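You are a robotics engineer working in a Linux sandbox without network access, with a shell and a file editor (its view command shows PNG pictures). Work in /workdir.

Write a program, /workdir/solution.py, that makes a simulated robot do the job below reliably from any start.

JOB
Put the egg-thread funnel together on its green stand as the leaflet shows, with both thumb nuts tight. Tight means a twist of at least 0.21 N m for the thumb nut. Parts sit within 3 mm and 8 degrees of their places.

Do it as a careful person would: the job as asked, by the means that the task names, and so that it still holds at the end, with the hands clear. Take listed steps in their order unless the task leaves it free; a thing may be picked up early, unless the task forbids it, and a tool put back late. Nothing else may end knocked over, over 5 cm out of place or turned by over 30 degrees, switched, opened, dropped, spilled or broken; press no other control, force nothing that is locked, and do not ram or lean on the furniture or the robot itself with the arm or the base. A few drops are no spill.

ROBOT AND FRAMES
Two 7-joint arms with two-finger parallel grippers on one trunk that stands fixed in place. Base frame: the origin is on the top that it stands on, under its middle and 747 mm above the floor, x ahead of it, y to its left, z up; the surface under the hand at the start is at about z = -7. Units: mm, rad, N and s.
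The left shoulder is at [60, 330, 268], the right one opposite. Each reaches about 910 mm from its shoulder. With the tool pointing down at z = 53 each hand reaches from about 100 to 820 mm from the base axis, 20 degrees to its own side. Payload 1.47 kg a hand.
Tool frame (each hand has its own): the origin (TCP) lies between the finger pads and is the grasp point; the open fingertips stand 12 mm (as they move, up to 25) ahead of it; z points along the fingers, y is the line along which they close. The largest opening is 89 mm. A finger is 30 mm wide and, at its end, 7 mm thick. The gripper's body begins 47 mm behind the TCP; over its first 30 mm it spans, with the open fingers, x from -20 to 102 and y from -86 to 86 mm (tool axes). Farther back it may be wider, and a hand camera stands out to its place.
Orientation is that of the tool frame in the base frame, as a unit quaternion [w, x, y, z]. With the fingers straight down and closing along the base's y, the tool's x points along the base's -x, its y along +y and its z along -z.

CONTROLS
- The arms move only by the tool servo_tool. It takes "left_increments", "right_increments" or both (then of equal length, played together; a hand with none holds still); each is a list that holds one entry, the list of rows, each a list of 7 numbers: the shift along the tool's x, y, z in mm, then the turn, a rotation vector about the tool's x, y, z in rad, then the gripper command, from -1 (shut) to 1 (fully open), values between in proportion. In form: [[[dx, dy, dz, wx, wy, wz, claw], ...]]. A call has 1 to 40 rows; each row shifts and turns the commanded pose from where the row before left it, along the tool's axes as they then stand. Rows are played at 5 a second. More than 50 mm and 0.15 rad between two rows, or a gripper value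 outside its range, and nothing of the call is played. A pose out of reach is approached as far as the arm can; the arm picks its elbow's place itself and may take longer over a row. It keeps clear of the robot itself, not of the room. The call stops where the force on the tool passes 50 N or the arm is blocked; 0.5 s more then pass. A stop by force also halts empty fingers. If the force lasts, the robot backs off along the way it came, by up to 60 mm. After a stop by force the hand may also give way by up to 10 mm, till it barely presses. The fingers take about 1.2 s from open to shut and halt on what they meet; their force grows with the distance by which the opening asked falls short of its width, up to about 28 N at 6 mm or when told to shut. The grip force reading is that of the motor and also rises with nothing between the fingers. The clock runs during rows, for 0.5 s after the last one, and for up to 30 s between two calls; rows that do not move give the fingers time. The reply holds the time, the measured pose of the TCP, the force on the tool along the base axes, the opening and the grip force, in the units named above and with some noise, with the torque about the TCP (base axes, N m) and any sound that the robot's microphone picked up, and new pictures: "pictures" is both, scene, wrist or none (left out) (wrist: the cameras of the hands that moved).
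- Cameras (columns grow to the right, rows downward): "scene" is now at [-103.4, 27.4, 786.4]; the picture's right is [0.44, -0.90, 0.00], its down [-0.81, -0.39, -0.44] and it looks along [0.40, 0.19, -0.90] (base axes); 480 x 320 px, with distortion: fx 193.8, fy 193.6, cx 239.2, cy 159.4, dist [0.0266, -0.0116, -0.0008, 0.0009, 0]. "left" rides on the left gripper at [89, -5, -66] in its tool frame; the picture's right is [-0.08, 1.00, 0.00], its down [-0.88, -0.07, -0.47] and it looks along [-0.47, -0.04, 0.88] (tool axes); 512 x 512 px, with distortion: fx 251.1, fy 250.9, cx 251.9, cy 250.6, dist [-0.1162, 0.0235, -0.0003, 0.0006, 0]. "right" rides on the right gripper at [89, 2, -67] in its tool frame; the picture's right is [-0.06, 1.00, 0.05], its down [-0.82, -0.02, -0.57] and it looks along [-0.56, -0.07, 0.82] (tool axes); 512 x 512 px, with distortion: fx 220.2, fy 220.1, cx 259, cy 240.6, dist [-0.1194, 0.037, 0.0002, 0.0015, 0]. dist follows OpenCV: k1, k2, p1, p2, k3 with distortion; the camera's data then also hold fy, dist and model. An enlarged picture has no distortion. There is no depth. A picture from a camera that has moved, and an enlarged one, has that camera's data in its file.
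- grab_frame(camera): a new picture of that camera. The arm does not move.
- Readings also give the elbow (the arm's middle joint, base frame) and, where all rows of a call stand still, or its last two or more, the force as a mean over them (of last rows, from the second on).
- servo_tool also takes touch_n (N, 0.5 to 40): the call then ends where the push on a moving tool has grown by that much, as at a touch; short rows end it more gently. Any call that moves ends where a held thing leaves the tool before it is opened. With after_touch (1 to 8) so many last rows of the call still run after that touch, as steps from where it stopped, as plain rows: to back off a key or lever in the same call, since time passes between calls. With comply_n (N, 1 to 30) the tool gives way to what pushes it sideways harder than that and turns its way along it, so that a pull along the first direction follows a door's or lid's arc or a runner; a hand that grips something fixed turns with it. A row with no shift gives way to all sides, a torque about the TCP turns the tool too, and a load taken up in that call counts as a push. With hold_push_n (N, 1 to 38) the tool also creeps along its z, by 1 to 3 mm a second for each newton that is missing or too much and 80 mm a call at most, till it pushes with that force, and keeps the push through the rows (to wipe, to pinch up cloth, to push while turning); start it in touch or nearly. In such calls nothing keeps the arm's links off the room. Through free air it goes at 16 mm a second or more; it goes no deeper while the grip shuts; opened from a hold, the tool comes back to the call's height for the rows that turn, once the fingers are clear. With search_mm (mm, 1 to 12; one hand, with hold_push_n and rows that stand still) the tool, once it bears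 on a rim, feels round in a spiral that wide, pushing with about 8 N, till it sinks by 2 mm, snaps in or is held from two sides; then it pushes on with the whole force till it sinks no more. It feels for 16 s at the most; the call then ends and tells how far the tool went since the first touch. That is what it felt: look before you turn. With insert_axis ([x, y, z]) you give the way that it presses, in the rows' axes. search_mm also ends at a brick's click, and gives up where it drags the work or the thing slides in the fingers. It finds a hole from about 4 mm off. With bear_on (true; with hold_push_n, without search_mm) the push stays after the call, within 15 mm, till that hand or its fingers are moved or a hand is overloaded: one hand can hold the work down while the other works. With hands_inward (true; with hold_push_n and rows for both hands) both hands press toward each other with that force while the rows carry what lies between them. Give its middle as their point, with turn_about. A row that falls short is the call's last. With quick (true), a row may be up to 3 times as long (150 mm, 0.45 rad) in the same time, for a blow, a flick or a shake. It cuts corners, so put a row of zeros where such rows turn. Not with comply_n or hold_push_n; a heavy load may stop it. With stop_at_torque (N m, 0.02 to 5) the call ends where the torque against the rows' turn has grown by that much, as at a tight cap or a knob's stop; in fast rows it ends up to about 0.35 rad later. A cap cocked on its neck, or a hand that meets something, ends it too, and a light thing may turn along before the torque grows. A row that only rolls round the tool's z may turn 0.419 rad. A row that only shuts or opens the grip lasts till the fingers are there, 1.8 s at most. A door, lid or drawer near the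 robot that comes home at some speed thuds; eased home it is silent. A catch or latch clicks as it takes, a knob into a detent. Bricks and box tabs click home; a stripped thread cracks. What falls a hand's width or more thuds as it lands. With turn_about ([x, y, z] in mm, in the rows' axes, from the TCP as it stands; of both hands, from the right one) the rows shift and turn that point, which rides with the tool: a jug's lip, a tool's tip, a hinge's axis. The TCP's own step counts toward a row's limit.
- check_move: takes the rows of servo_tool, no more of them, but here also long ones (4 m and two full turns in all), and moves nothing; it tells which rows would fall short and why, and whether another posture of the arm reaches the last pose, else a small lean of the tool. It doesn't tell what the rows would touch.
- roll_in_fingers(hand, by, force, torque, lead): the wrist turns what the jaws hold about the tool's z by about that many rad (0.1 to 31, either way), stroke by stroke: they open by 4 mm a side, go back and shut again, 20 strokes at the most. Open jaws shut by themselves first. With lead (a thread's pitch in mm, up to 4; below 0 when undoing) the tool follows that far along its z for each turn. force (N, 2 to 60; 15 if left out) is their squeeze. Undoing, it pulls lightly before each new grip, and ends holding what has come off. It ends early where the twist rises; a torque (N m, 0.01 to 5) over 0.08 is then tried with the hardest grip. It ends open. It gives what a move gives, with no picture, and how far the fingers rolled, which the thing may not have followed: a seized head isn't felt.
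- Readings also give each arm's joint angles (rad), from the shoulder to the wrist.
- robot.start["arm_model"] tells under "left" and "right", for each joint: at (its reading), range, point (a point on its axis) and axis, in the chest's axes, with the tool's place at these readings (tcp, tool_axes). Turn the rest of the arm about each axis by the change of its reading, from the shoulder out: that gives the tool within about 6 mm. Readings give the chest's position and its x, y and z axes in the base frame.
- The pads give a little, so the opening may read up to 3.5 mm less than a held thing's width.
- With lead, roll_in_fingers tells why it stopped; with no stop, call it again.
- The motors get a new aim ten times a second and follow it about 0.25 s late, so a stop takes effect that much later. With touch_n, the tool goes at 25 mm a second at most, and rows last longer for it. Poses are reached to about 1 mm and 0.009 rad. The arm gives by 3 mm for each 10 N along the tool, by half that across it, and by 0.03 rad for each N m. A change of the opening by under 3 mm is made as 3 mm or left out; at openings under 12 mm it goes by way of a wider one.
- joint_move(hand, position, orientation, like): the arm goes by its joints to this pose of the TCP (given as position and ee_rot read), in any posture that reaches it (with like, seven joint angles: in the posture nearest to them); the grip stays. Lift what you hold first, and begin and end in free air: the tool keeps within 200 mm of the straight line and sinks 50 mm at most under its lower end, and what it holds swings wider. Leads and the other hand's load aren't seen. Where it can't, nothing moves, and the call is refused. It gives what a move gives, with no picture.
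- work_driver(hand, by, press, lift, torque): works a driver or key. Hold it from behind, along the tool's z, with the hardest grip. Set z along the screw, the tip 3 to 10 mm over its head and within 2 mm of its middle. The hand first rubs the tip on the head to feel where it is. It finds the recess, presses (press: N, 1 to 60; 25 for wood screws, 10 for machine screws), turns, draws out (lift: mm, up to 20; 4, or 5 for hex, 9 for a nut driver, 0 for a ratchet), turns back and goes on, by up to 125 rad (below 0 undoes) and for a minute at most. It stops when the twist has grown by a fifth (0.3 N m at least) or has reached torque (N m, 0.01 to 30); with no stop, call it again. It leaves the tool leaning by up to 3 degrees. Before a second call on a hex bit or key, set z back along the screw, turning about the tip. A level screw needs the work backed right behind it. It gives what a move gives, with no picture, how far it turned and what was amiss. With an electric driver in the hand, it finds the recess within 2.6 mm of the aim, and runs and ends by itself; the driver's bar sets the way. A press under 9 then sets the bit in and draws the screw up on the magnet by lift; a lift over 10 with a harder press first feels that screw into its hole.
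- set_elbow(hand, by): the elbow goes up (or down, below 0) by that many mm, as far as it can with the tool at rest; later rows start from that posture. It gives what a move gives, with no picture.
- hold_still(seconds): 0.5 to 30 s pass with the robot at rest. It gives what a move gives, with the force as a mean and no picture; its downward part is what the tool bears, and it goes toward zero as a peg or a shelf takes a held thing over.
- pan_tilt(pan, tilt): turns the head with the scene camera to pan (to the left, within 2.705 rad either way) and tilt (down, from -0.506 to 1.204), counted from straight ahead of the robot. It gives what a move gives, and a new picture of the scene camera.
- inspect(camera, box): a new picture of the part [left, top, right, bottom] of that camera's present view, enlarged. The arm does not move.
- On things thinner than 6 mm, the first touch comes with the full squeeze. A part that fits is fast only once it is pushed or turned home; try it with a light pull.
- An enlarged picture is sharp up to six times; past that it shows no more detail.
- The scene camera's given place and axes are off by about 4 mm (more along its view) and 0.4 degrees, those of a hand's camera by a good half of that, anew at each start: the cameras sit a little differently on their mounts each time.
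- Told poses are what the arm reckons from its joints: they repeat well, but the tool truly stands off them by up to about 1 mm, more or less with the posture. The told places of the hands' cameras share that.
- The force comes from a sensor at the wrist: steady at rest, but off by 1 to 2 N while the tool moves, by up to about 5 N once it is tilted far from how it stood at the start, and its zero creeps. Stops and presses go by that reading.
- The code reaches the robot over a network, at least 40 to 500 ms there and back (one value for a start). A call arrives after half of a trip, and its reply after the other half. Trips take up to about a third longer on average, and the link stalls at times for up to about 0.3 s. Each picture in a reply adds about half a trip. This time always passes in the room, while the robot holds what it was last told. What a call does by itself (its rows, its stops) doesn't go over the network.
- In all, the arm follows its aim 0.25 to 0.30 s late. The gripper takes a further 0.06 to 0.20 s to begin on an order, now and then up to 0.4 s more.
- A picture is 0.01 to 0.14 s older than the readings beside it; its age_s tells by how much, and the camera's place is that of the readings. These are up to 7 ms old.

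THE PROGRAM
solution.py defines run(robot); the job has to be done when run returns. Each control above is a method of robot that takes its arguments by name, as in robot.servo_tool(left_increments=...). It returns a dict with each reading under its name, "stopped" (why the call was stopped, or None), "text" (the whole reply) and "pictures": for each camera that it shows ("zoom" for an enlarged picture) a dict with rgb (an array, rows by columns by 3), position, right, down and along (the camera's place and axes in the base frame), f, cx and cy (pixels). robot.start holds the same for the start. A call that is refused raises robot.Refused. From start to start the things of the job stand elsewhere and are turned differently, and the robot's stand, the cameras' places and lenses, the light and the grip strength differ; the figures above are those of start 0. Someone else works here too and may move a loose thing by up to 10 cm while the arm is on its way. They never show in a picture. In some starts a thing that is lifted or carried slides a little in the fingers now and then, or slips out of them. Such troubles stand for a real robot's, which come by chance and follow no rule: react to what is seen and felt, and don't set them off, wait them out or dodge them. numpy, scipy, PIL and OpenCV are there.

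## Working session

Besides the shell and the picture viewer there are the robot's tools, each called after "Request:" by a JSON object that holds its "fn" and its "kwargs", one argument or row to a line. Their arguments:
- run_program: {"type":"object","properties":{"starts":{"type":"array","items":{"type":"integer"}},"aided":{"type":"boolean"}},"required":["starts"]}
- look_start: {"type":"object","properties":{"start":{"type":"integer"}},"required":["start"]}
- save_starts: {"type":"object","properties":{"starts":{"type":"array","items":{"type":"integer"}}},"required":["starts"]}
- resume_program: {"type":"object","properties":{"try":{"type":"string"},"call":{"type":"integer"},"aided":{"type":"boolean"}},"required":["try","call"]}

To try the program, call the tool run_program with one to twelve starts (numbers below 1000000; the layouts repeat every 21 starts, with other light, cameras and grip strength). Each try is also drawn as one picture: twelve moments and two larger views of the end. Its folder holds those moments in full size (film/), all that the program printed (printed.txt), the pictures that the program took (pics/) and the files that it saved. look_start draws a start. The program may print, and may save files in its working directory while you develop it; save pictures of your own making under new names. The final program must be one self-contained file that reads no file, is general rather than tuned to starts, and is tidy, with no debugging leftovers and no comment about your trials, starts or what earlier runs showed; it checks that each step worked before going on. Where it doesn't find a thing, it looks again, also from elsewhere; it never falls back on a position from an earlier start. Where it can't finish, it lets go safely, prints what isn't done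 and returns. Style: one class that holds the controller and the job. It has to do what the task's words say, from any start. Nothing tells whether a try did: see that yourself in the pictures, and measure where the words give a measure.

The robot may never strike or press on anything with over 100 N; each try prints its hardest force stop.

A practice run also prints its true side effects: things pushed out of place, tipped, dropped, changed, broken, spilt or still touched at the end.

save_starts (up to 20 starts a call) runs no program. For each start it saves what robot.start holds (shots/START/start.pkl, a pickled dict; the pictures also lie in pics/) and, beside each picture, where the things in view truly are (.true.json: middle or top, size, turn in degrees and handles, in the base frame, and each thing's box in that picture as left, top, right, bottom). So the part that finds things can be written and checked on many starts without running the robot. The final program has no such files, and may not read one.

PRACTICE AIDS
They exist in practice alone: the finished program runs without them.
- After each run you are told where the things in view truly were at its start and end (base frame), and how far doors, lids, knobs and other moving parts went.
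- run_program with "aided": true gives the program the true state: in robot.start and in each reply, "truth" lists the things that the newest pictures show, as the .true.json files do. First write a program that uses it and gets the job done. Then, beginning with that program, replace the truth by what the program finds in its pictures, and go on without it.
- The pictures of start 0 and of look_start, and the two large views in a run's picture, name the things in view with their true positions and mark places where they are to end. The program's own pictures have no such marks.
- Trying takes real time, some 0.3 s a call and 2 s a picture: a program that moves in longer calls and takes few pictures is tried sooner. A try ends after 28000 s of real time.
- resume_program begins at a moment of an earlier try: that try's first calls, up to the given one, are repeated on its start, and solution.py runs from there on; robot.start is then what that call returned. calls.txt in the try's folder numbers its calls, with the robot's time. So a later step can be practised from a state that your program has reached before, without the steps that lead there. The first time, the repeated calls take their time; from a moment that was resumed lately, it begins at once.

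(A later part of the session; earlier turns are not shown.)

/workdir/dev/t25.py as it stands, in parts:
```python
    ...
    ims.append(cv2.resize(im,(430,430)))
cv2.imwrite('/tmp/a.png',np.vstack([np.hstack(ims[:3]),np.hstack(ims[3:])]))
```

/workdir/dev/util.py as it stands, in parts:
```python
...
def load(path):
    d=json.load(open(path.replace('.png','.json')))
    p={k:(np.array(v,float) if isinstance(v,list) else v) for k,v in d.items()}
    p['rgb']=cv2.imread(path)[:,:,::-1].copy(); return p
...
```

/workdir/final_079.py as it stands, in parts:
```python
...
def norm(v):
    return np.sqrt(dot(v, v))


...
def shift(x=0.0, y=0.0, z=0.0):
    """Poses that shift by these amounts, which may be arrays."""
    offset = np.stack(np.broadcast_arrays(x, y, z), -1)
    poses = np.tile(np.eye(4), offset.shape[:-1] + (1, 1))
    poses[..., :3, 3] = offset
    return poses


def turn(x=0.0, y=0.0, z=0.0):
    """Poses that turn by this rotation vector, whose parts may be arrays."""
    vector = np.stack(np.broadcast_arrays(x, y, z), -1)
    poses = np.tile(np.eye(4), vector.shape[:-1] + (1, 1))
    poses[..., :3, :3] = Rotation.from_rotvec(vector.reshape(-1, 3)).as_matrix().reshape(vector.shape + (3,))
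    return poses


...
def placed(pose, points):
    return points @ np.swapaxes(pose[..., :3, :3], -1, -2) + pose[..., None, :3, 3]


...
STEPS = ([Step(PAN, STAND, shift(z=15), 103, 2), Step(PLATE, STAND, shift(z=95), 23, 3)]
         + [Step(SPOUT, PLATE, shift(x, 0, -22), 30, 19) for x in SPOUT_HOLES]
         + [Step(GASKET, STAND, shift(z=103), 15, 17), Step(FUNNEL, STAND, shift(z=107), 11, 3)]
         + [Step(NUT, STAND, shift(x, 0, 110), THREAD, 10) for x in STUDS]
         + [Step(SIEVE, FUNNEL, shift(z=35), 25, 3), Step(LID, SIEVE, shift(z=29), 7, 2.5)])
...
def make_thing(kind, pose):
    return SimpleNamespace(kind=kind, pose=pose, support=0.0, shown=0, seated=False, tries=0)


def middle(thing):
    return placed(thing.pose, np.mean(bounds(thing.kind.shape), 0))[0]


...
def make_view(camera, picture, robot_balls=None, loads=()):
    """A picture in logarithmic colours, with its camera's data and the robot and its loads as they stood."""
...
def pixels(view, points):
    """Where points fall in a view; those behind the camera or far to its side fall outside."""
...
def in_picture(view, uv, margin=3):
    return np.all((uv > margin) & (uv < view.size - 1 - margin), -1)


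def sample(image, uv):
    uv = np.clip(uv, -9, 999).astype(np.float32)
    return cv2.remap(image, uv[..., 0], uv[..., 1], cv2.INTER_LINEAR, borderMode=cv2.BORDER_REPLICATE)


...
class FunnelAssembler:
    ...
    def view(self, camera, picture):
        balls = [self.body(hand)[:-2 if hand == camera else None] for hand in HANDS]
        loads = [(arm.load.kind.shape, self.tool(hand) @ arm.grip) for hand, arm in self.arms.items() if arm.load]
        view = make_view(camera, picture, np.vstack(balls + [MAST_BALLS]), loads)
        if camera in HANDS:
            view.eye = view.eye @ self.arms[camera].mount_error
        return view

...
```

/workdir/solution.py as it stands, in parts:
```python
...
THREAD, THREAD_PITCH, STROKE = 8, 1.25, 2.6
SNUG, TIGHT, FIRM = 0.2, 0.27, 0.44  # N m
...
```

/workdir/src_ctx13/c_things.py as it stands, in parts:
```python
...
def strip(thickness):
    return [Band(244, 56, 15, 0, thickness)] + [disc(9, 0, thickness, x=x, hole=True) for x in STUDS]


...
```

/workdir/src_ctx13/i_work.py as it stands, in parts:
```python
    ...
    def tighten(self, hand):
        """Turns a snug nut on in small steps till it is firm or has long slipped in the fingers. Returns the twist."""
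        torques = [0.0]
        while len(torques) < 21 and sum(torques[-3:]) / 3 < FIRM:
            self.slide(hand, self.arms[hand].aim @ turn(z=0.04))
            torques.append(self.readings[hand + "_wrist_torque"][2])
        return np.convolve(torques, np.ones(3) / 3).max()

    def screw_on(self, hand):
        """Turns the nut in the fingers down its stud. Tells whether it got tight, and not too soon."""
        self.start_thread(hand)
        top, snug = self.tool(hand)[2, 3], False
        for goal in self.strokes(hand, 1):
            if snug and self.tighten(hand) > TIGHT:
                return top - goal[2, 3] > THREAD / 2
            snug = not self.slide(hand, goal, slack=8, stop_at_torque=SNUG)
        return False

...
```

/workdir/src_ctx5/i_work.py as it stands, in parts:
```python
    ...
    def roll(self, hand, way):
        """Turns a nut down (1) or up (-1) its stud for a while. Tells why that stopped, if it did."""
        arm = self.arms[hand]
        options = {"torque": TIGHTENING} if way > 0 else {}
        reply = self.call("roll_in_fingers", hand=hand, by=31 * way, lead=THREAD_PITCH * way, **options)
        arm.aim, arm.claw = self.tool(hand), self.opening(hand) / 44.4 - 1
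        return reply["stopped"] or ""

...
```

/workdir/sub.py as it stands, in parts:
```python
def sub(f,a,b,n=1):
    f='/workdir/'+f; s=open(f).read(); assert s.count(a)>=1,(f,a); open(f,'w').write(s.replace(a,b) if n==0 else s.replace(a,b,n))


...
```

```bash
cd /workdir && export OMP_NUM_THREADS=1 OPENBLAS_NUM_THREADS=1 && cat > dev/aimerr.py <<'E'
import pickle,glob,sys,numpy as np
sys.path.insert(0,'.')
from final_079 import *
np.set_printoptions(precision=1,suppress=True,linewidth=200,floatmode='fixed',sign=' ')
S={s.kind.name:s for s in STEPS}; allv={}
for f in sorted(sum([glob.glob('runs/%s_*/dbg.pkl'%r) for r in sys.argv[1:]],[])):
    d=pickle.load(open(f,'rb')); out={}
    for (n,w),s in sorted(d['states'].items()):
        if w!='let_go': continue
        for h,a in s['arms'].items():
            if a['load'] is None: continue
            name=s['things'][a['load']][0]
            if name not in('sieve','lid','drip pan','funnel'): continue
            r=s['readings']; T=shift(*r[h+'_position']); T[:3,:3]=Rotation.from_quat(np.roll(r[h+'_ee_rot'],-1)).as_matrix()
            host=[t[1] for t in s['things'] if t[0]==S[name].host.name][0]
            e=(T@a['grip']-host@S[name].seat)[:3,3]
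            if norm(e)>15: continue
            cs=[x for x in d['fits'] if x['who']=='check_seat' and x['n']>n and x['name']==name]
            if not cs: continue
            K=S[name].kind; seen=middle(make_thing(K,cs[0]['after']))-middle(make_thing(K,cs[0]['before']))
            out[name]=(h[0],e[:2],seen[:2],T[:2,0]); allv.setdefault(name,[]).append(np.r_[e[:2],seen[:2],(seen-e)[:2]@T[:2,0],(seen-e)[:2]@T[:2,1]])
    if 'lid' in out and 'sieve' in out: print(f[5:17],*out['sieve'],'|',*out['lid'])
np.set_printoptions(precision=2)
for k,v in allv.items(): print(k,len(v),np.mean(v,0),np.std(v,0))
E
python dev/aimerr.py '041' '050' '059' '065' '069'
```

```text
041_start10/ r [-0.3  0.1] [-0.1  0.6] [-0.2  1.0] | l [-0.1 -0.0] [-0.6  0.6] [ 1.0  0.2]
041_start12/ r [ 0.5  0.1] [ 0.5 -0.0] [-0.1  1.0] | l [ 0.5 -0.9] [-0.1 -0.8] [ 0.6 -0.8]
041_start18/ r [ 0.2  0.6] [-0.2  0.9] [ 0.1  1.0] | l [-0.6 -0.1] [-1.9 -1.3] [ 0.4 -0.9]
041_start2/d l [ 0.6 -0.9] [ 0.5 -0.5] [-0.1 -1.0] | l [-0.6  0.0] [ 1.3 -0.5] [ 0.4 -0.9]
041_start4/d l [ 0.0 -0.1] [ 0.3 -0.1] [ 0.1  1.0] | l [ 0.6  0.0] [-0.1 -0.4] [ 1.0 -0.2]
050_start315 l [ 0.3 -0.5] [ 0.3  0.6] [ 0.1 -1.0] | l [-0.4 -0.6] [ 1.2 -1.0] [ 0.6 -0.8]
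050_start316 r [-0.3  0.4] [-0.6  0.2] [ 0.1  1.0] | r [ 0.7  0.1] [ 1.1  0.8] [ 0.1  1.0]
050_start317 r [-0.2 -0.1] [-0.3  0.3] [ 0.1  1.0] | l [ 0.8 -0.3] [ 1.3  0.1] [ 0.4 -0.9]
050_start322 l [-0.3 -0.2] [-0.6 -0.1] [-0.1  1.0] | r [ 0.6  0.3] [-0.5 -0.0] [-0.1  1.0]
050_start323 r [ 0.1  0.8] [ 0.1  0.5] [-0.2 -1.0] | r [-0.2 -0.1] [-1.2  0.3] [-0.3  0.9]
050_start324 l [-0.3 -0.1] [ 0.0 -0.8] [ 0.1  1.0] | l [ 0.2  0.4] [ 0.0  0.9] [ 1.0 -0.1]
050_start326 l [ 0.4 -0.3] [ 0.1 -0.4] [ 0.1 -1.0] | l [ 0.8  0.0] [-0.1  0.5] [ 1.0  0.1]
059_start348 r [-0.4  0.5] [-0.5  0.2] [-0.1  1.0] | l [ 0.5  0.3] [ 1.4  0.9] [ 0.6 -0.8]
059_start349 r [-0.6  0.8] [-0.4  0.7] [ 0.1  1.0] | l [ 0.4  0.5] [ 0.3  0.3] [ 1.0 -0.1]
059_start350 l [ 0.1  0.0] [-0.4 -0.6] [ 0.3 -1.0] | l [ 0.3 -0.0] [-0.0  0.3] [ 1.0 -0.2]
059_start351 l [ 0.4 -0.2] [ 0.1 -0.1] [-0.1 -1.0] | l [ 0.4 -0.3] [-0.0 -0.8] [ 1.0 -0.1]
059_start352 l [ 0.7  0.1] [ 0.2  0.0] [-0.2 -1.0] | l [-0.1 -0.1] [-1.1 -0.8] [-0.2  1.0]
059_start354 r [-0.2  0.6] [-0.1  0.6] [ 0.1  1.0] | l [ 0.3 -0.4] [ 1.4 -0.2] [ 0.4 -0.9]
059_start355 l [-0.0 -0.1] [ 0.1  0.1] [ 0.0 -1.0] | l [ 0.5  0.1] [-0.2  0.2] [ 0.9 -0.5]
065_start357 l [ 0.2 -0.6] [-0.6  0.1] [ 0.1 -1.0] | l [ 0.4  0.0] [-0.4 -0.6] [ 0.6 -0.8]
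065_start358 r [ 0.2 -0.4] [-0.0  0.2] [ 0.1  1.0] | r [-0.2  0.4] [-1.2  0.5] [-0.4  0.9]
065_start359 r [-0.6  0.5] [-0.4  0.4] [ 0.1  1.0] | l [ 0.3  0.1] [ 1.7 -0.6] [ 0.4 -0.9]
065_start360 l [-0.1 -0.6] [-0.9 -0.3] [-0.2 -1.0] | r [ 0.4  0.4] [-1.0  0.9] [-0.3  0.9]
065_start361 l [-0.1 -0.2] [-0.3  0.0] [-0.1 -1.0] | l [ 0.3 -0.0] [ 0.2  0.0] [ 1.0 -0.1]
065_start362 l [-0.2 -0.4] [-0.2 -0.4] [ 0.1 -1.0] | l [ 0.1  0.3] [-0.1  0.2] [ 1.0  0.1]
065_start363 r [-0.8  0.1] [-0.6 -0.1] [ 0.1  1.0] | r [-0.6  0.5] [ 0.8  1.0] [ 0.1  1.0]
065_start364 l [ 0.2 -0.4] [-0.6  0.2] [ 0.1 -1.0] | l [-0.3 -0.4] [ 0.2 -0.8] [ 0.1 -1.0]
065_start365 r [ 0.3  0.2] [-0.3  0.3] [ 0.2  1.0] | r [-0.3  0.7] [ 0.7  1.4] [ 0.2  1.0]
065_start366 l [-0.2 -0.4] [-0.0 -0.6] [-0.1 -1.0] | l [ 0.8 -0.3] [ 0.1 -0.3] [ 1.0 -0.1]
065_start367 r [ 0.4  0.4] [-0.6  0.3] [-0.2  1.0] | l [ 0.1 -0.0] [ 0.3  0.1] [ 0.9 -0.3]
065_start368 l [ 0.1  0.1] [ 0.0  0.1] [ 0.1 -1.0] | l [ 0.6  0.2] [ 0.0  0.1] [ 1.0  0.1]
069_start369 r [-0.1  0.7] [ 0.1 -0.2] [-0.1  1.0] | l [ 0.2 -0.7] [-0.1 -1.0] [ 0.6 -0.8]
069_start370 r [-0.7  0.4] [-0.3  0.5] [ 0.1  1.0] | l [ 0.5  0.3] [ 0.0 -0.4] [ 1.0 -0.1]
069_start371 l [ 0.2 -0.2] [ 0.5 -0.1] [-0.3  0.9] | l [ 0.2 -0.2] [ 0.1 -0.2] [ 0.9  0.3]
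069_start372 l [-0.0 -0.3] [ 0.4 -0.0] [-0.1 -1.0] | l [ 0.3  0.2] [-0.0  0.2] [ 1.0 -0.1]
069_start373 l [ 0.3 -0.3] [-0.3 -0.1] [-0.2 -1.0] | r [ 0.5 -0.0] [-0.1  0.1] [ 0.3  1.0]
069_start375 r [ 0.2  0.4] [-0.6  0.2] [ 0.1  1.0] | l [ 0.3 -0.4] [ 0.9 -0.9] [ 0.4 -0.9]
069_start376 l [ 0.1 -0.3] [-0.2 -0.3] [-0.0 -1.0] | l [ 0.5 -0.7] [-0.8 -0.8] [ 0.5 -0.9]
drip pan 41 [-0.20 -0.04 -0.18  0.04  0.12 -0.08] [ 0.49  0.65  0.60  0.64  0.45  0.54]
funnel 38 [ 0.08 -0.13  0.07 -0.10  0.00  0.08] [ 0.50  0.31  0.42  0.36  0.28  0.53]
sieve 38 [ 0.00  0.01 -0.15  0.07 -0.09  0.09] [ 0.35  0.42  0.36  0.39  0.37  0.41]
lid 38 [ 0.24 -0.02  0.09 -0.05  0.06 -0.14] [ 0.40  0.36  0.81  0.65  0.58  0.78]
```

```bash
cd /workdir && export OMP_NUM_THREADS=1 OPENBLAS_NUM_THREADS=1 && cat runs/079_start396/pics/781_left.json | cut -c1-500; cat > dev/spoutcheck.py <<'E'
"""usage: spoutcheck.py run start:x,y,z,yaw ... ; top views of the plate with the gasket on it"""
import sys,glob,json,numpy as np,cv2
sys.path.insert(0,'.')
from final_079 import *
tiles=[]
for arg in sys.argv[2:]:
    s,p=arg.split(':'); x,y,z,yaw=map(float,p.split(','))
    P=shift(x,y,z+50)@turn(z=np.radians(yaw))
    u,v=np.meshgrid(np.arange(-130,130,.62),np.arange(-45,45,.62))
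    pts=placed(P,np.dstack([u,v,0*u])); best=(0,None)
    for f in sorted(glob.glob('runs/%s_start%s/pics/*.json'%(sys.argv[1],s))):
        if 'true' in f: continue
        j=json.load(open(f)); j['rgb']=np.zeros((512,512,3))[:8,:8]; view=make_view('left',j); view.size=np.array([512,512])
        uv=pixels(view,pts[::6,::6])
        if norm(view.eye[:3,3]-P[:3,3])>330 or in_picture(view,uv[:,18:-18]).mean()<.95: continue
        im=cv2.imread(f[:-4]+'png'); t=sample(im,pixels(view,pts)); c=t.astype(float)
        red=((c[...,2]>1.9*c[...,1])&(c[...,0]>.85*c[...,1])&(c[...,2]>80))[(abs(v)<28)&(abs(u)<95)].mean()
        if red>best[0]: best=(red,t)
    tiles.append(cv2.putText(best[1].copy(),s,(3,14),0,.5,(0,255,255),1))
while len(tiles)%3: tiles.append(0*tiles[0])
cv2.imwrite('/tmp/a.png',np.vstack([np.hstack(tiles[i:i+3]) for i in range(0,len(tiles),3)]))
E
python dev/spoutcheck.py 079 387:298,203,54,-94 388:204,-164,49,-80 389:225,289,53,-84 390:227,144,54,-84 391:296,173,55,-97 392:204,309,56,-72 393:288,170,50,-96 394:274,177,56,-104 395:280,258,53,-92 396:297,155,58,-96 397:268,207,52,-90 398:283,-157,53,-85
```

```text
{"position": [337.0, 77.2, 339.5], "right": [-0.8983, -0.4388, -0.0223], "down": [-0.3838, 0.7591, 0.5258], "along": [-0.2137, 0.4809, -0.8503], "f": 247.1, "cx": 243.3, "cy": 253.4, "fy": 247.2, "dist": [-0.0779, 0.0183, 0.001, 0.0005, 0], "model": "radial", "age_s": 0.115}
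```

View /tmp/a.png

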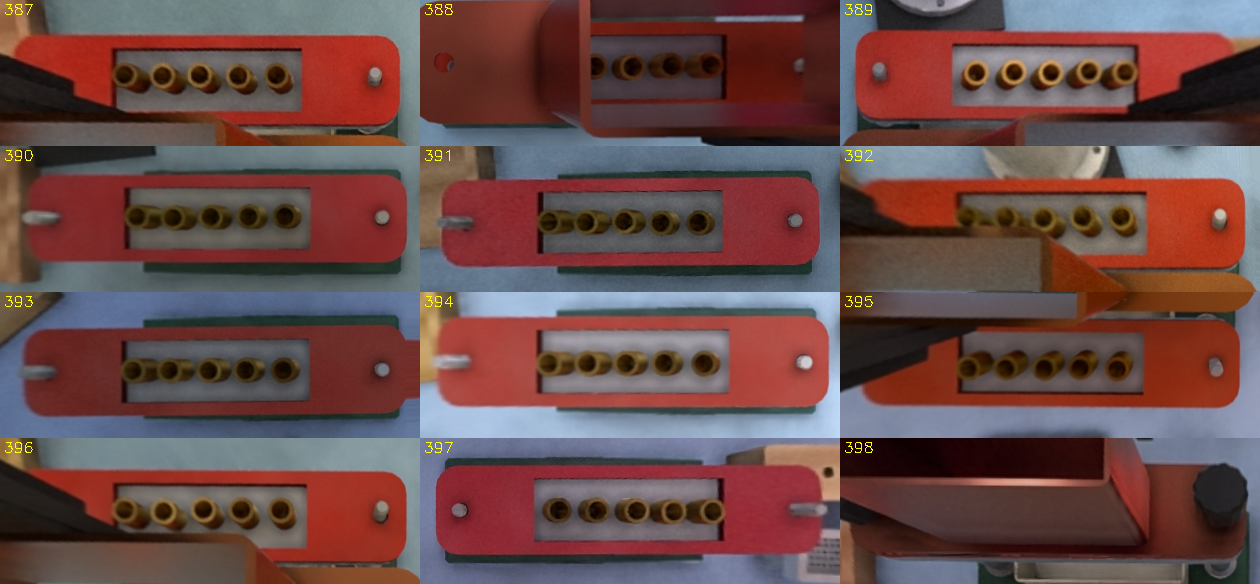

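```bash
cd /workdir && export OMP_NUM_THREADS=1 OPENBLAS_NUM_THREADS=1 && cat src/build.py; tail -c 120 src/f_motion.py | cat -A | tail -4; head -3 src/g_find.py | cat -A; tail -2 src/g_find.py | cat -A; head -3 src/h_plan.py | cat -A; sed -i 's/if red>best\[0\]/red*=c[(abs(v)<18)\&(abs(v)>12)\&(abs(u)<52)][:,1].mean()>0.8*c[(abs(v)<18)\&(abs(v)>12)\&(abs(u)<52)][:,2].mean()\n        if red>best[0]/' dev/spoutcheck.py && python dev/spoutcheck.py 079 388:204,-164,49,-80 398:283,-157,53,-85
```

```text
import sys,glob
extra=sys.argv[1:]
files=sorted(glob.glob('/workdir/src/[a-y]_*.py'))+(extra or ['/workdir/src/z_run.py'])
open('/workdir/solution.py','w').write(''.join(open(f).read() for f in files))
pots[clearance(np.pad(spots, ((0, 0), (0, 1)))[:, None], self.screens()) < 0, 2] += 10$
        return self.tour(spots)$
$
$
    # Finding the things$
$
            self.move_assembly(stand, pose)$
            raise RuntimeError("the stand has moved")$
    # Planning$
$
    def misgivings(self, tools, *hands):$
```

View /tmp/a.png

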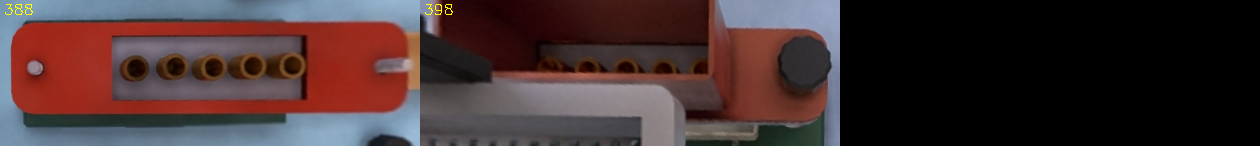

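```bash
cd /workdir && python - <<'E'
from sub import sub
s=open('src/g_find.py').read()
open('src/g_find.py','w').write(s.lstrip('\n')+'\n')
sub('src/i_work.py','''            if snug and self.tighten(hand) > TIGHT:
                return top - goal[2, 3] > THREAD / 2
''','''            torque = self.tighten(hand) if snug else 0
            if torque > TIGHT:
                print(f"The thumb nut took a twist of {torque:.2f} N m.")
                return top - goal[2, 3] > THREAD / 2
''')
E
python src/build.py && cp solution.py final_080.py && diff final_079.py solution.py; awk 'length>120' solution.py; python - <<'E'
import ast,re
src=open('/workdir/solution.py').read(); t=ast.parse(src)
names=[n.name for n in ast.walk(t) if isinstance(n,ast.FunctionDef)]+[x.id for n in t.body if isinstance(n,ast.Assign) for g in n.targets for x in ast.walk(g) if isinstance(x,ast.Name)]+[a.asname or a.name for n in t.body if isinstance(n,(ast.Import,ast.ImportFrom)) for a in n.names]
print('unused',[n for n in names if len(re.findall(r'\b%s\b'%n,src))<2])
print('triple blank in class',[src[:m.start()].count('\n') for m in re.finditer(r'\n\n\n ',src)], 'trailing ws',re.findall(r'.* \n',src))
E
```

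```text
1095d1094
< 
1302a1302
> 
1761c1761,1763
<             if snug and self.tighten(hand) > TIGHT:
---
>             torque = self.tighten(hand) if snug else 0
>             if torque > TIGHT:
>                 print(f"The thumb nut took a twist of {torque:.2f} N m.")
unused ['__init__']
triple blank in class [] trailing ws []
```

Request:
{"fn": "run_program", "kwargs": {
  "starts": [399,400,401,402,403,404,405,406,407,408,409,410]
}}

```text
start 399: the program ran to its end; ended at 1461 s after 673 calls; force stops 0; side effects: none; picture: runs/080_start399/film.png
truly, at the start (base frame, mm): drip pan middle [485.0, 44.0, 6.0], turned 91.0 degrees; gasket middle [199.0, 524.0, 13.0], turned 60.0 degrees; copper funnel middle [352.0, 483.0, 23.0], turned -101.0 degrees; brass spout middle [178.0, -290.0, -2.0], turned -12.0 degrees; brass spout middle [360.0, 169.0, -2.0], turned -36.0 degrees; brass spout middle [171.0, 258.0, -2.0], turned -179.0 degrees; brass spout middle [132.0, -88.0, -2.0], turned 157.0 degrees; brass spout middle [289.0, -240.0, -2.0], turned 72.0 degrees; yolk sieve middle [320.0, -44.0, 11.0], turned 102.0 degrees; funnel lid middle [450.0, -125.0, 9.0], turned 7.0 degrees; thumb nut middle [192.0, -197.0, 3.0], turned 90.0 degrees; thumb nut middle [50.0, -90.0, 3.0], turned -33.0 degrees; leaflet middle [638.0, 264.0, 125.0], turned -86.0 degrees; funnel stand middle [254.0, 217.0, 52.0], turned -85.0 degrees; spout rack middle [171.0, -2.0, 11.0], turned -65.0 degrees; plate rest middle [159.0, 537.0, 2.0], turned -112.0 degrees
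truly, at the end (base frame, mm): drip pan middle [253.0, 217.0, 20.0], turned 95.0 degrees; spout plate middle [254.0, 217.0, 92.0], turned -85.0 degrees; gasket middle [254.0, 217.0, 98.0], turned 95.0 degrees; copper funnel middle [254.0, 217.0, 130.0], turned 95.0 degrees; yolk sieve middle [254.0, 217.0, 153.0], turned 95.0 degrees; funnel lid middle [255.0, 216.0, 180.0], turned -85.0 degrees; thumb nut middle [263.0, 112.0, 113.0], turned -27.0 degrees; plate rest middle [158.0, 537.0, 2.0], turned -112.0 degrees
Trying again: the spout doesn't show well in the fingers.
The thumb nut took a twist of 0.43 N m.
The thumb nut took a twist of 0.28 N m.
The funnel is together.

start 400: the program ran to its end; ended at 1347 s after 688 calls; force stops 0; side effects: none; picture: runs/080_start400/film.png
truly, at the start (base frame, mm): drip pan middle [277.0, -186.0, 9.0], turned -91.0 degrees; spout plate middle [207.0, 446.0, 18.0], turned 91.0 degrees; gasket middle [318.0, 419.0, 16.0], turned 98.0 degrees; copper funnel middle [473.0, 347.0, 26.0], turned -82.0 degrees; brass spout middle [376.0, 142.0, 1.0], turned -24.0 degrees; brass spout middle [448.0, -43.0, 1.0], turned 125.0 degrees; brass spout middle [421.0, 135.0, 1.0], turned -20.0 degrees; brass spout middle [438.0, -293.0, 1.0], turned -135.0 degrees; brass spout middle [171.0, -200.0, 21.0], turned 96.0 degrees; yolk sieve middle [351.0, -98.0, 14.0], turned -89.0 degrees; funnel lid middle [348.0, -252.0, 12.0], turned -103.0 degrees; thumb nut middle [252.0, -298.0, 6.0], turned -120.0 degrees; thumb nut middle [180.0, -331.0, 6.0], turned -28.0 degrees; leaflet middle [614.0, -40.0, 128.0], turned -103.0 degrees; funnel stand middle [266.0, 102.0, 55.0], turned -98.0 degrees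; plate rest middle [271.0, 426.0, 5.0], turned -96.0 degrees
truly, at the end (base frame, mm): drip pan middle [266.0, 102.0, 23.0], turned 82.0 degrees; spout plate middle [266.0, 103.0, 95.0], turned -98.0 degrees; gasket middle [266.0, 103.0, 101.0], turned -98.0 degrees; copper funnel middle [266.0, 102.0, 133.0], turned 82.0 degrees; yolk sieve middle [265.0, 103.0, 156.0], turned -98.0 degrees; funnel lid middle [265.0, 104.0, 183.0], turned 82.0 degrees; thumb nut middle [251.0, -3.0, 116.0], turned 178.0 degrees; thumb nut middle [280.0, 207.0, 116.0], turned -61.0 degrees; plate rest middle [271.0, 426.0, 5.0], turned -96.0 degrees
Trying again: the right hand was stopped: stopped in row 7 (right hand): the held thing left the tool; the commanded pose is now the measured one.
Trying again: the drip pan isn't in the fingers.
Trying again: the left arm was stopped: stopped (left hand): the held thing left the tool; the commanded pose is now the measured one.
Trying again: the funnel isn't in the fingers.
Trying again: the thumb nut has slid in the fingers.
The thumb nut took a twist of 0.46 N m.
The thumb nut took a twist of 0.44 N m.
Trying again: the sieve has slid in the fingers.
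The funnel is together.

start 401: the program ran to its end; ended at 1134 s after 629 calls; force stops 0; side effects: none; picture: runs/080_start401/film.png
truly, at the start (base frame, mm): drip pan middle [423.0, 29.0, 10.0], turned 101.0 degrees; spout plate middle [237.0, 509.0, 19.0], turned 64.0 degrees; gasket middle [339.0, 480.0, 17.0], turned 78.0 degrees; copper funnel middle [487.0, 457.0, 27.0], turned -64.0 degrees; brass spout middle [514.0, 261.0, 2.0], turned 1.0 degrees; brass spout middle [403.0, 152.0, 2.0], turned -170.0 degrees; brass spout middle [186.0, -246.0, 2.0], turned 169.0 degrees; brass spout middle [115.0, -174.0, 2.0], turned 85.0 degrees; brass spout middle [482.0, -64.0, 2.0], turned 119.0 degrees; yolk sieve middle [448.0, -221.0, 15.0], turned -142.0 degrees; funnel lid middle [346.0, -45.0, 13.0], turned 79.0 degrees; thumb nut middle [221.0, -259.0, 7.0], turned -122.0 degrees; thumb nut middle [142.0, 92.0, 7.0], turned 168.0 degrees; funnel stand middle [304.0, 198.0, 56.0], turned -96.0 degrees; spout rack middle [213.0, -107.0, 15.0], turned -45.0 degrees; leaflet middle [649.0, 56.0, 130.0], turned -95.0 degrees
truly, at the end (base frame, mm): drip pan middle [304.0, 197.0, 24.0], turned -96.0 degrees; spout plate middle [304.0, 197.0, 96.0], turned -96.0 degrees; gasket middle [303.0, 198.0, 102.0], turned -96.0 degrees; copper funnel middle [303.0, 198.0, 134.0], turned 84.0 degrees; yolk sieve middle [303.0, 197.0, 157.0], turned 84.0 degrees; funnel lid middle [304.0, 197.0, 184.0], turned 84.0 degrees; thumb nut middle [292.0, 93.0, 117.0], turned -96.0 degrees; thumb nut middle [315.0, 304.0, 117.0], turned 111.0 degrees
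Trying again: the funnel isn't where it was.
The thumb nut took a twist of 0.37 N m.
The thumb nut took a twist of 0.37 N m.
The funnel is together.

start 402: the program ran to its end; ended at 1341 s after 700 calls; force stops 0; side effects: none; picture: runs/080_start402/film.png
truly, at the start (base frame, mm): drip pan middle [405.0, 161.0, 8.0], turned 73.0 degrees; spout plate middle [271.0, 557.0, 17.0], turned 59.0 degrees; gasket middle [342.0, 500.0, 15.0], turned -124.0 degrees; copper funnel middle [485.0, 381.0, 25.0], turned -98.0 degrees; brass spout middle [387.0, -83.0, 1.0], turned 176.0 degrees; brass spout middle [329.0, -103.0, 1.0], turned -42.0 degrees; brass spout middle [335.0, -167.0, 1.0], turned 27.0 degrees; brass spout middle [65.0, -151.0, 1.0], turned -75.0 degrees; brass spout middle [451.0, 89.0, 1.0], turned 7.0 degrees; yolk sieve middle [280.0, -56.0, 13.0], turned 74.0 degrees; funnel lid middle [107.0, 96.0, 11.0], turned -104.0 degrees; thumb nut middle [95.0, -250.0, 5.0], turned -79.0 degrees; thumb nut middle [203.0, -257.0, 5.0], turned -49.0 degrees; leaflet middle [624.0, 140.0, 128.0], turned -98.0 degrees; funnel stand middle [281.0, 198.0, 54.0], turned -103.0 degrees; spout rack middle [186.0, -79.0, 13.0], turned -107.0 degrees
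truly, at the end (base frame, mm): drip pan middle [281.0, 198.0, 22.0], turned -104.0 degrees; spout plate middle [282.0, 198.0, 94.0], turned -104.0 degrees; gasket middle [281.0, 198.0, 100.0], turned 77.0 degrees; copper funnel middle [282.0, 198.0, 132.0], turned 77.0 degrees; brass spout middle [281.0, 197.0, 89.0], turned -74.0 degrees; brass spout middle [287.0, 220.0, 89.0], turned 108.0 degrees; yolk sieve middle [282.0, 197.0, 155.0], turned -103.0 degrees; funnel lid middle [281.0, 197.0, 182.0], turned -103.0 degrees; thumb nut middle [257.0, 95.0, 115.0], turned -61.0 degrees; thumb nut middle [305.0, 301.0, 115.0], turned -21.0 degrees; plate rest middle [311.0, 528.0, 4.0], turned -132.0 degrees
Trying again: the left arm was stopped: stopped (left hand): the held thing left the tool; the commanded pose is now the measured one.
Trying again: the spout isn't in the fingers.
Trying again: the right hand was stopped: stopped in row 9 (right hand): the held thing left the tool; the commanded pose is now the measured one.
Trying again: the spout isn't in the fingers.
The thumb nut took a twist of 0.45 N m.
The thumb nut took a twist of 0.45 N m.
Trying again: the sieve has slid in the fingers.
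The funnel is together.

start 403: the program ran to its end; ended at 1333 s after 746 calls; force stops 0; side effects: none; picture: runs/080_start403/film.png
truly, at the start (base frame, mm): drip pan middle [445.0, -166.0, 11.0], turned 18.0 degrees; spout plate middle [188.0, 524.0, 20.0], turned 83.0 degrees; gasket middle [282.0, 528.0, 18.0], turned 95.0 degrees; copper funnel middle [495.0, 442.0, 28.0], turned -118.0 degrees; brass spout middle [273.0, -267.0, 3.0], turned -102.0 degrees; brass spout middle [410.0, 213.0, 3.0], turned -80.0 degrees; brass spout middle [64.0, -172.0, 3.0], turned -98.0 degrees; brass spout middle [122.0, -216.0, 3.0], turned 97.0 degrees; yolk sieve middle [434.0, 52.0, 16.0], turned -109.0 degrees; funnel lid middle [312.0, -65.0, 14.0], turned -85.0 degrees; thumb nut middle [169.0, -44.0, 8.0], turned -155.0 degrees; thumb nut middle [334.0, -221.0, 8.0], turned -131.0 degrees; leaflet middle [685.0, 236.0, 130.0], turned -102.0 degrees; funnel stand middle [298.0, 200.0, 57.0], turned -96.0 degrees; spout rack middle [233.0, -60.0, 16.0], turned -96.0 degrees; plate rest middle [241.0, 522.0, 7.0], turned -86.0 degrees
truly, at the end (base frame, mm): drip pan middle [298.0, 199.0, 25.0], turned -96.0 degrees; spout plate middle [298.0, 199.0, 97.0], turned 84.0 degrees; gasket middle [297.0, 199.0, 102.0], turned 83.0 degrees; copper funnel middle [297.0, 200.0, 134.0], turned 84.0 degrees; yolk sieve middle [297.0, 200.0, 157.0], turned -97.0 degrees; funnel lid middle [298.0, 200.0, 184.0], turned -97.0 degrees; thumb nut middle [286.0, 94.0, 117.0], turned -132.0 degrees; thumb nut middle [310.0, 305.0, 117.0], turned -31.0 degrees
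Trying again: the drip pan has slid in the fingers.
Trying again: the drip pan has slid in the fingers.
Trying again: the right arm refuses its way.
Trying again: the right arm refuses its way.
Trying again: the right arm refuses its way.
Trying again: the right arm refuses its way.
Trying again: the right arm refuses its way.
The thumb nut took a twist of 0.39 N m.
The thumb nut took a twist of 0.30 N m.
Trying again: the sieve isn't where it was.
Trying again: the left arm was stopped: stopped (left hand): the held thing left the tool; the commanded pose is now the measured one.
Trying again: the sieve isn't in the fingers.
The funnel is together.

start 404: the program ran to its end; ended at 1092 s after 580 calls; force stops 0; side effects: none; picture: runs/080_start404/film.png
truly, at the start (base frame, mm): drip pan middle [352.0, -204.0, 4.0], turned 78.0 degrees; gasket middle [215.0, 526.0, 11.0], turned 91.0 degrees; copper funnel middle [409.0, 485.0, 21.0], turned -78.0 degrees; brass spout middle [376.0, 251.0, -3.0], turned 117.0 degrees; brass spout middle [527.0, -64.0, -3.0], turned -47.0 degrees; brass spout middle [138.0, 133.0, -3.0], turned -54.0 degrees; brass spout middle [375.0, 209.0, -3.0], turned 89.0 degrees; brass spout middle [536.0, 22.0, -3.0], turned -142.0 degrees; yolk sieve middle [405.0, 30.0, 9.0], turned -66.0 degrees; funnel lid middle [334.0, -5.0, 7.0], turned 105.0 degrees; thumb nut middle [127.0, -38.0, 1.0], turned -134.0 degrees; thumb nut middle [419.0, 161.0, 1.0], turned -73.0 degrees; leaflet middle [630.0, 312.0, 124.0], turned -83.0 degrees; funnel stand middle [263.0, 229.0, 50.0], turned -86.0 degrees; spout rack middle [248.0, -38.0, 9.0], turned -86.0 degrees; plate rest middle [173.0, 524.0, 0.0], turned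 -84.0 degrees
truly, at the end (base frame, mm): drip pan middle [263.0, 228.0, 18.0], turned 94.0 degrees; spout plate middle [264.0, 228.0, 90.0], turned -86.0 degrees; gasket middle [263.0, 228.0, 96.0], turned -86.0 degrees; copper funnel middle [263.0, 228.0, 128.0], turned -86.0 degrees; yolk sieve middle [263.0, 227.0, 151.0], turned -86.0 degrees; funnel lid middle [264.0, 227.0, 178.0], turned 94.0 degrees; thumb nut middle [271.0, 123.0, 111.0], turned -132.0 degrees; thumb nut middle [255.0, 334.0, 111.0], turned 157.0 degrees; plate rest middle [173.0, 525.0, 0.0], turned -85.0 degrees
The thumb nut took a twist of 0.47 N m.
The thumb nut took a twist of 0.36 N m.
The funnel is together.

start 405: the program ran to its end; ended at 1346 s after 690 calls; force stops 0; side effects: none; picture: runs/080_start405/film.png
truly, at the start (base frame, mm): drip pan middle [423.0, -44.0, 7.0], turned -166.0 degrees; spout plate middle [221.0, 320.0, 16.0], turned -96.0 degrees; gasket middle [295.0, 306.0, 14.0], turned -95.0 degrees; copper funnel middle [509.0, 238.0, 24.0], turned -21.0 degrees; brass spout middle [304.0, -546.0, 0.0], turned 71.0 degrees; brass spout middle [-2.0, -234.0, 0.0], turned 158.0 degrees; brass spout middle [273.0, -216.0, 0.0], turned 86.0 degrees; brass spout middle [103.0, 19.0, 0.0], turned 63.0 degrees; brass spout middle [9.0, -92.0, 0.0], turned 62.0 degrees; yolk sieve middle [505.0, -385.0, 12.0], turned 152.0 degrees; funnel lid middle [363.0, -261.0, 10.0], turned 74.0 degrees; thumb nut middle [443.0, -279.0, 4.0], turned -27.0 degrees; thumb nut middle [231.0, -453.0, 4.0], turned -147.0 degrees; funnel stand middle [272.0, -14.0, 54.0], turned -98.0 degrees; spout rack middle [216.0, -295.0, 12.0], turned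 -55.0 degrees; leaflet middle [629.0, -82.0, 127.0], turned -100.0 degrees
truly, at the end (base frame, mm): drip pan middle [271.0, -14.0, 21.0], turned -98.0 degrees; spout plate middle [271.0, -15.0, 93.0], turned -98.0 degrees; gasket middle [271.0, -14.0, 99.0], turned -98.0 degrees; copper funnel middle [272.0, -15.0, 131.0], turned -98.0 degrees; brass spout middle [268.0, -37.0, 88.0], turned -122.0 degrees; brass spout middle [274.0, 8.0, 88.0], turned -113.0 degrees; brass spout middle [277.0, 30.0, 88.0], turned -58.0 degrees; brass spout middle [265.0, -61.0, 88.0], turned -145.0 degrees; brass spout middle [271.0, -15.0, 88.0], turned -150.0 degrees; yolk sieve middle [272.0, -14.0, 154.0], turned -98.0 degrees; funnel lid middle [273.0, -14.0, 181.0], turned 82.0 degrees; thumb nut middle [257.0, -119.0, 114.0], turned -120.0 degrees; thumb nut middle [286.0, 91.0, 114.0], turned 18.0 degrees
Trying again: the gasket doesn't sit right.
Trying again: the gasket isn't in the fingers.
The thumb nut took a twist of 0.30 N m.
The thumb nut took a twist of 0.47 N m.
The funnel is together.

start 406: the program ran to its end; ended at 1499 s after 807 calls; force stops 0; side effects: none; picture: runs/080_start406/film.png
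truly, at the start (base frame, mm): drip pan middle [327.0, -79.0, 8.0], turned 84.0 degrees; spout plate middle [99.0, 532.0, 17.0], turned 103.0 degrees; gasket middle [204.0, 549.0, 15.0], turned 96.0 degrees; copper funnel middle [397.0, 562.0, 25.0], turned -82.0 degrees; brass spout middle [176.0, -83.0, 0.0], turned -68.0 degrees; brass spout middle [173.0, -141.0, 0.0], turned 159.0 degrees; brass spout middle [490.0, -112.0, 0.0], turned -167.0 degrees; brass spout middle [153.0, 214.0, 0.0], turned 7.0 degrees; yolk sieve middle [425.0, 149.0, 13.0], turned -98.0 degrees; funnel lid middle [405.0, -116.0, 11.0], turned -93.0 degrees; thumb nut middle [558.0, -46.0, 5.0], turned 52.0 degrees; thumb nut middle [93.0, -132.0, 5.0], turned 168.0 degrees; leaflet middle [600.0, 268.0, 127.0], turned -83.0 degrees; spout rack middle [249.0, -42.0, 13.0], turned -91.0 degrees; funnel stand middle [256.0, 231.0, 54.0], turned -86.0 degrees; plate rest middle [159.0, 540.0, 4.0], turned -82.0 degrees
truly, at the end (base frame, mm): drip pan middle [256.0, 231.0, 22.0], turned 94.0 degrees; spout plate middle [257.0, 230.0, 94.0], turned 94.0 degrees; gasket middle [257.0, 231.0, 100.0], turned -86.0 degrees; copper funnel middle [257.0, 230.0, 132.0], turned -86.0 degrees; yolk sieve middle [257.0, 230.0, 155.0], turned 94.0 degrees; funnel lid middle [258.0, 229.0, 182.0], turned -86.0 degrees; thumb nut middle [249.0, 337.0, 115.0], turned 53.0 degrees; thumb nut middle [264.0, 125.0, 115.0], turned 145.0 degrees; plate rest middle [159.0, 540.0, 4.0], turned -82.0 degrees
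Trying again: the left hand was stopped: stopped in row 17 (left hand): the held thing left the tool; the commanded pose is now the measured one.
Trying again: the drip pan isn't in the fingers.
Trying again: the right arm refuses its way.
Trying again: the right arm refuses its way.
Trying again: the left hand fell short.
Trying again: the right arm refuses its way.
Trying again: the right arm refuses its way.
Trying again: the left arm refuses its way.
Trying again: the left hand fell short.
Trying again: the spout doesn't show well in the fingers.
The thumb nut took a twist of 0.45 N m.
The thumb nut took a twist of 0.38 N m.
Trying again: the sieve has slid in the fingers.
Trying again: the right arm was stopped: stopped (right hand): the held thing left the tool; the commanded pose is now the measured one.
Trying again: the lid isn't in the fingers.
The funnel is together.

start 407: the program ran to its end; ended at 1181 s after 631 calls; force stops 0; side effects: none; picture: runs/080_start407/film.png
truly, at the start (base frame, mm): drip pan middle [300.0, -143.0, 5.0], turned -100.0 degrees; spout plate middle [209.0, 476.0, 14.0], turned -138.0 degrees; gasket middle [277.0, 413.0, 12.0], turned -140.0 degrees; copper funnel middle [481.0, 422.0, 22.0], turned -103.0 degrees; brass spout middle [473.0, 155.0, -3.0], turned 46.0 degrees; brass spout middle [402.0, -227.0, -3.0], turned -170.0 degrees; brass spout middle [57.0, -227.0, -3.0], turned -108.0 degrees; brass spout middle [135.0, -50.0, -3.0], turned 80.0 degrees; brass spout middle [494.0, -5.0, -3.0], turned -135.0 degrees; yolk sieve middle [397.0, -67.0, 10.0], turned -81.0 degrees; funnel lid middle [423.0, -368.0, 8.0], turned 1.0 degrees; thumb nut middle [517.0, -222.0, 2.0], turned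 31.0 degrees; thumb nut middle [463.0, -166.0, 2.0], turned 153.0 degrees; leaflet middle [655.0, 51.0, 124.0], turned -103.0 degrees; funnel stand middle [292.0, 104.0, 51.0], turned -100.0 degrees; spout rack middle [211.0, -151.0, 18.0], turned -100.0 degrees
truly, at the end (base frame, mm): drip pan middle [291.0, 104.0, 19.0], turned 80.0 degrees; spout plate middle [292.0, 104.0, 91.0], turned -100.0 degrees; gasket middle [291.0, 104.0, 96.0], turned 80.0 degrees; copper funnel middle [292.0, 104.0, 128.0], turned -100.0 degrees; brass spout middle [292.0, 104.0, 85.0], turned -70.0 degrees; brass spout middle [289.0, 81.0, 85.0], turned -77.0 degrees; brass spout middle [300.0, 149.0, 85.0], turned -17.0 degrees; brass spout middle [297.0, 127.0, 85.0], turned -70.0 degrees; brass spout middle [284.0, 58.0, 85.0], turned -85.0 degrees; yolk sieve middle [292.0, 104.0, 151.0], turned 80.0 degrees; funnel lid middle [292.0, 104.0, 178.0], turned -100.0 degrees; thumb nut middle [310.0, 208.0, 111.0], turned 164.0 degrees; thumb nut middle [273.0, -1.0, 111.0], turned -59.0 degrees
Trying again: the drip pan isn't where it was.
Trying again: the drip pan was pushed out to make room for a grip.
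The thumb nut took a twist of 0.48 N m.
The thumb nut took a twist of 0.45 N m.
The funnel is together.

start 408: the program ran to its end; ended at 1247 s after 641 calls; force stops 0; side effects: none; picture: runs/080_start408/film.png
truly, at the start (base frame, mm): drip pan middle [228.0, -340.0, 8.0], turned 100.0 degrees; spout plate middle [207.0, 518.0, 17.0], turned 66.0 degrees; gasket middle [302.0, 498.0, 15.0], turned 81.0 degrees; copper funnel middle [451.0, 388.0, 25.0], turned 71.0 degrees; brass spout middle [163.0, 171.0, 1.0], turned -36.0 degrees; brass spout middle [452.0, -185.0, 1.0], turned -108.0 degrees; brass spout middle [113.0, -92.0, 1.0], turned -27.0 degrees; brass spout middle [418.0, -234.0, 1.0], turned -7.0 degrees; brass spout middle [342.0, -157.0, 1.0], turned -70.0 degrees; yolk sieve middle [400.0, -53.0, 13.0], turned -54.0 degrees; funnel lid middle [444.0, 162.0, 11.0], turned 115.0 degrees; thumb nut middle [95.0, -189.0, 5.0], turned -25.0 degrees; thumb nut middle [508.0, -97.0, 5.0], turned -11.0 degrees; leaflet middle [667.0, 162.0, 128.0], turned -100.0 degrees; funnel stand middle [298.0, 203.0, 54.0], turned -94.0 degrees; spout rack middle [258.0, -90.0, 13.0], turned -87.0 degrees
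truly, at the end (base frame, mm): drip pan middle [298.0, 204.0, 22.0], turned 86.0 degrees; spout plate middle [297.0, 203.0, 94.0], turned -94.0 degrees; gasket middle [299.0, 203.0, 100.0], turned 87.0 degrees; copper funnel middle [297.0, 202.0, 132.0], turned -93.0 degrees; brass spout middle [299.0, 226.0, 89.0], turned 59.0 degrees; yolk sieve middle [298.0, 203.0, 155.0], turned 87.0 degrees; funnel lid middle [298.0, 203.0, 182.0], turned 86.0 degrees; thumb nut middle [305.0, 309.0, 115.0], turned -86.0 degrees; thumb nut middle [291.0, 97.0, 115.0], turned -83.0 degrees
Trying again: the left hand was stopped: stopped in row 6 (left hand): the held thing left the tool; the commanded pose is now the measured one.
Trying again: the spout plate isn't in the fingers.
Trying again: the gasket has slid in the fingers.
Trying again: the funnel has slid in the fingers.
Trying again: the thumb nut has slid in the fingers.
The thumb nut took a twist of 0.44 N m.
The thumb nut took a twist of 0.44 N m.
The funnel is together.

start 409: the program ran to its end; ended at 1232 s after 659 calls; force stops 0; side effects: none; picture: runs/080_start409/film.png
truly, at the start (base frame, mm): drip pan middle [420.0, -623.0, 3.0], turned -175.0 degrees; spout plate middle [123.0, 130.0, 12.0], turned 75.0 degrees; gasket middle [206.0, 114.0, 10.0], turned 80.0 degrees; copper funnel middle [362.0, -8.0, 20.0], turned 111.0 degrees; brass spout middle [406.0, -202.0, -4.0], turned -154.0 degrees; brass spout middle [86.0, -479.0, -4.0], turned 175.0 degrees; brass spout middle [273.0, -547.0, -4.0], turned -73.0 degrees; brass spout middle [242.0, -513.0, 16.0], turned 34.0 degrees; brass spout middle [348.0, -305.0, -4.0], turned -84.0 degrees; yolk sieve middle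 [442.0, -442.0, 8.0], turned -99.0 degrees; funnel lid middle [68.0, -139.0, 6.0], turned 113.0 degrees; thumb nut middle [25.0, -445.0, 0.0], turned -48.0 degrees; thumb nut middle [323.0, -387.0, 0.0], turned 88.0 degrees; leaflet middle [545.0, -106.0, 123.0], turned -77.0 degrees; funnel stand middle [204.0, -164.0, 49.0], turned -80.0 degrees
truly, at the end (base frame, mm): drip pan middle [204.0, -164.0, 17.0], turned -80.0 degrees; spout plate middle [205.0, -163.0, 89.0], turned 100.0 degrees; gasket middle [205.0, -165.0, 95.0], turned 100.0 degrees; copper funnel middle [203.0, -164.0, 127.0], turned 100.0 degrees; brass spout middle [205.0, -163.0, 84.0], turned -107.0 degrees; brass spout middle [213.0, -209.0, 84.0], turned -117.0 degrees; brass spout middle [208.0, -186.0, 84.0], turned 68.0 degrees; brass spout middle [201.0, -140.0, 84.0], turned -118.0 degrees; yolk sieve middle [204.0, -164.0, 150.0], turned -81.0 degrees; funnel lid middle [204.0, -165.0, 177.0], turned -82.0 degrees; thumb nut middle [222.0, -269.0, 110.0], turned -131.0 degrees; thumb nut middle [186.0, -60.0, 110.0], turned 133.0 degrees; leaflet middle [545.0, -106.0, 123.0], turned -77.0 degrees
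The thumb nut took a twist of 0.44 N m.
Trying again: the right arm refuses its way.
Trying again: the right arm refuses its way.
Trying again: the right arm refuses its way.
Trying again: the right arm refuses its way.
Trying again: the right arm refuses its way.
Trying again: the right arm refuses its way.
The thumb nut took a twist of 0.33 N m.
The funnel is together.

start 410: the program ran to its end; ended at 1147 s after 601 calls; force stops 0; side effects: none; picture: runs/080_start410/film.png
truly, at the start (base frame, mm): drip pan middle [396.0, -8.0, 7.0], turned -90.0 degrees; spout plate middle [97.0, 565.0, 16.0], turned 131.0 degrees; gasket middle [184.0, 611.0, 14.0], turned 128.0 degrees; copper funnel middle [370.0, 541.0, 24.0], turned -91.0 degrees; brass spout middle [582.0, 85.0, -1.0], turned -160.0 degrees; brass spout middle [530.0, -96.0, -1.0], turned 64.0 degrees; brass spout middle [342.0, 387.0, -1.0], turned -56.0 degrees; brass spout middle [213.0, -145.0, -1.0], turned 78.0 degrees; brass spout middle [326.0, -210.0, -1.0], turned -5.0 degrees; yolk sieve middle [393.0, 186.0, 12.0], turned 104.0 degrees; funnel lid middle [291.0, 17.0, 10.0], turned -83.0 degrees; thumb nut middle [526.0, -27.0, 4.0], turned -120.0 degrees; thumb nut middle [111.0, -43.0, 4.0], turned 74.0 degrees; leaflet middle [584.0, 369.0, 126.0], turned -92.0 degrees; spout rack middle [218.0, 21.0, 12.0], turned -84.0 degrees; funnel stand middle [225.0, 289.0, 53.0], turned -84.0 degrees
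truly, at the end (base frame, mm): drip pan middle [225.0, 288.0, 21.0], turned 96.0 degrees; spout plate middle [225.0, 289.0, 93.0], turned -84.0 degrees; gasket middle [224.0, 289.0, 99.0], turned -84.0 degrees; copper funnel middle [224.0, 288.0, 131.0], turned 96.0 degrees; yolk sieve middle [224.0, 288.0, 154.0], turned 97.0 degrees; funnel lid middle [225.0, 287.0, 181.0], turned -84.0 degrees; thumb nut middle [235.0, 183.0, 114.0], turned -118.0 degrees; thumb nut middle [213.0, 394.0, 114.0], turned 53.0 degrees; plate rest middle [144.0, 588.0, 3.0], turned -58.0 degrees
The thumb nut took a twist of 0.45 N m.
The thumb nut took a twist of 0.40 N m.
Trying again: the sieve has slid in the fingers.
The funnel is together.
```

```bash
cd /workdir && export OMP_NUM_THREADS=1 OPENBLAS_NUM_THREADS=1 && cat > dev/tz.py <<'E'
import pickle,glob,sys,re,numpy as np
np.set_printoptions(precision=2,suppress=True,linewidth=220)
Z=[]
for f in sorted(sum([glob.glob('runs/%s_*/dbg.pkl'%r) for r in sys.argv[1:]],[])):
    d=pickle.load(open(f,'rb')); z={'left':{},'right':{}}
    for (n,w),s in sorted(d['states'].items()):
        r=s['readings']
        for h in z:
            q=r[h+'_ee_rot']
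            if r['clock']>650 and s['arms'][h]['load'] is None and w!='let_go' and q[0]**2+q[3]**2<0.003: z[h][n]=r[h+'_wrist_torque'][2]
    for h in z:
        v=list(z[h].values())
        if len(v)>4: Z.append((np.mean(v),np.std(v),len(v)))
    seq=[];cur=[]
    for l in open(f.replace('dbg.pkl','log.txt')):
        if 'tighten' in l: cur.append(float(l.split(',')[-1].strip(' ]\n')))
        elif cur: seq.append(cur);cur=[]
    for c in seq:
        m=np.convolve(c,np.ones(3)/3).max()
        if m<0.35: print(f[5:17],'%.2f'%m,np.array(c))
Z=np.array(Z); print('zero: mean, sd, min, max',Z[:,0].mean().round(3),Z[:,0].std().round(3),Z[:,0].min().round(3),Z[:,0].max().round(3),'noise',Z[:,1].mean().round(3),'n',Z[:,2].mean(),len(Z))
E
python dev/tz.py 059 065 069
```

```text
059_start355 0.35 [0.19 0.25 0.29 0.32 0.28 0.27 0.19 0.22 0.19 0.14 0.05 0.14 0.21 0.16 0.39 0.26 0.39 0.23 0.07 0.49]
065_start361 0.34 [0.03 0.29 0.32 0.37 0.31 0.34 0.3  0.31 0.27 0.37 0.35 0.31 0.22 0.31 0.24 0.29 0.25 0.23 0.25 0.25]
065_start362 0.31 [ 0.24 -0.02  0.31  0.32  0.29  0.28  0.32  0.33  0.24  0.32  0.3   0.21  0.22  0.18  0.2   0.18  0.15  0.14  0.11  0.15]
065_start363 0.31 [0.24 0.27 0.31 0.27 0.34 0.26 0.31 0.28 0.26 0.27 0.27 0.24 0.23 0.24 0.22 0.19 0.23 0.13 0.24 0.32]
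065_start364 0.32 [0.24 0.19 0.3  0.25 0.31 0.29 0.31 0.34 0.3  0.31 0.28 0.25 0.23 0.23 0.21 0.24 0.1  0.2  0.23 0.19]
zero: mean, sd, min, max 0.001 0.016 -0.036 0.054 noise 0.006 n 11.431034482758621 58
```

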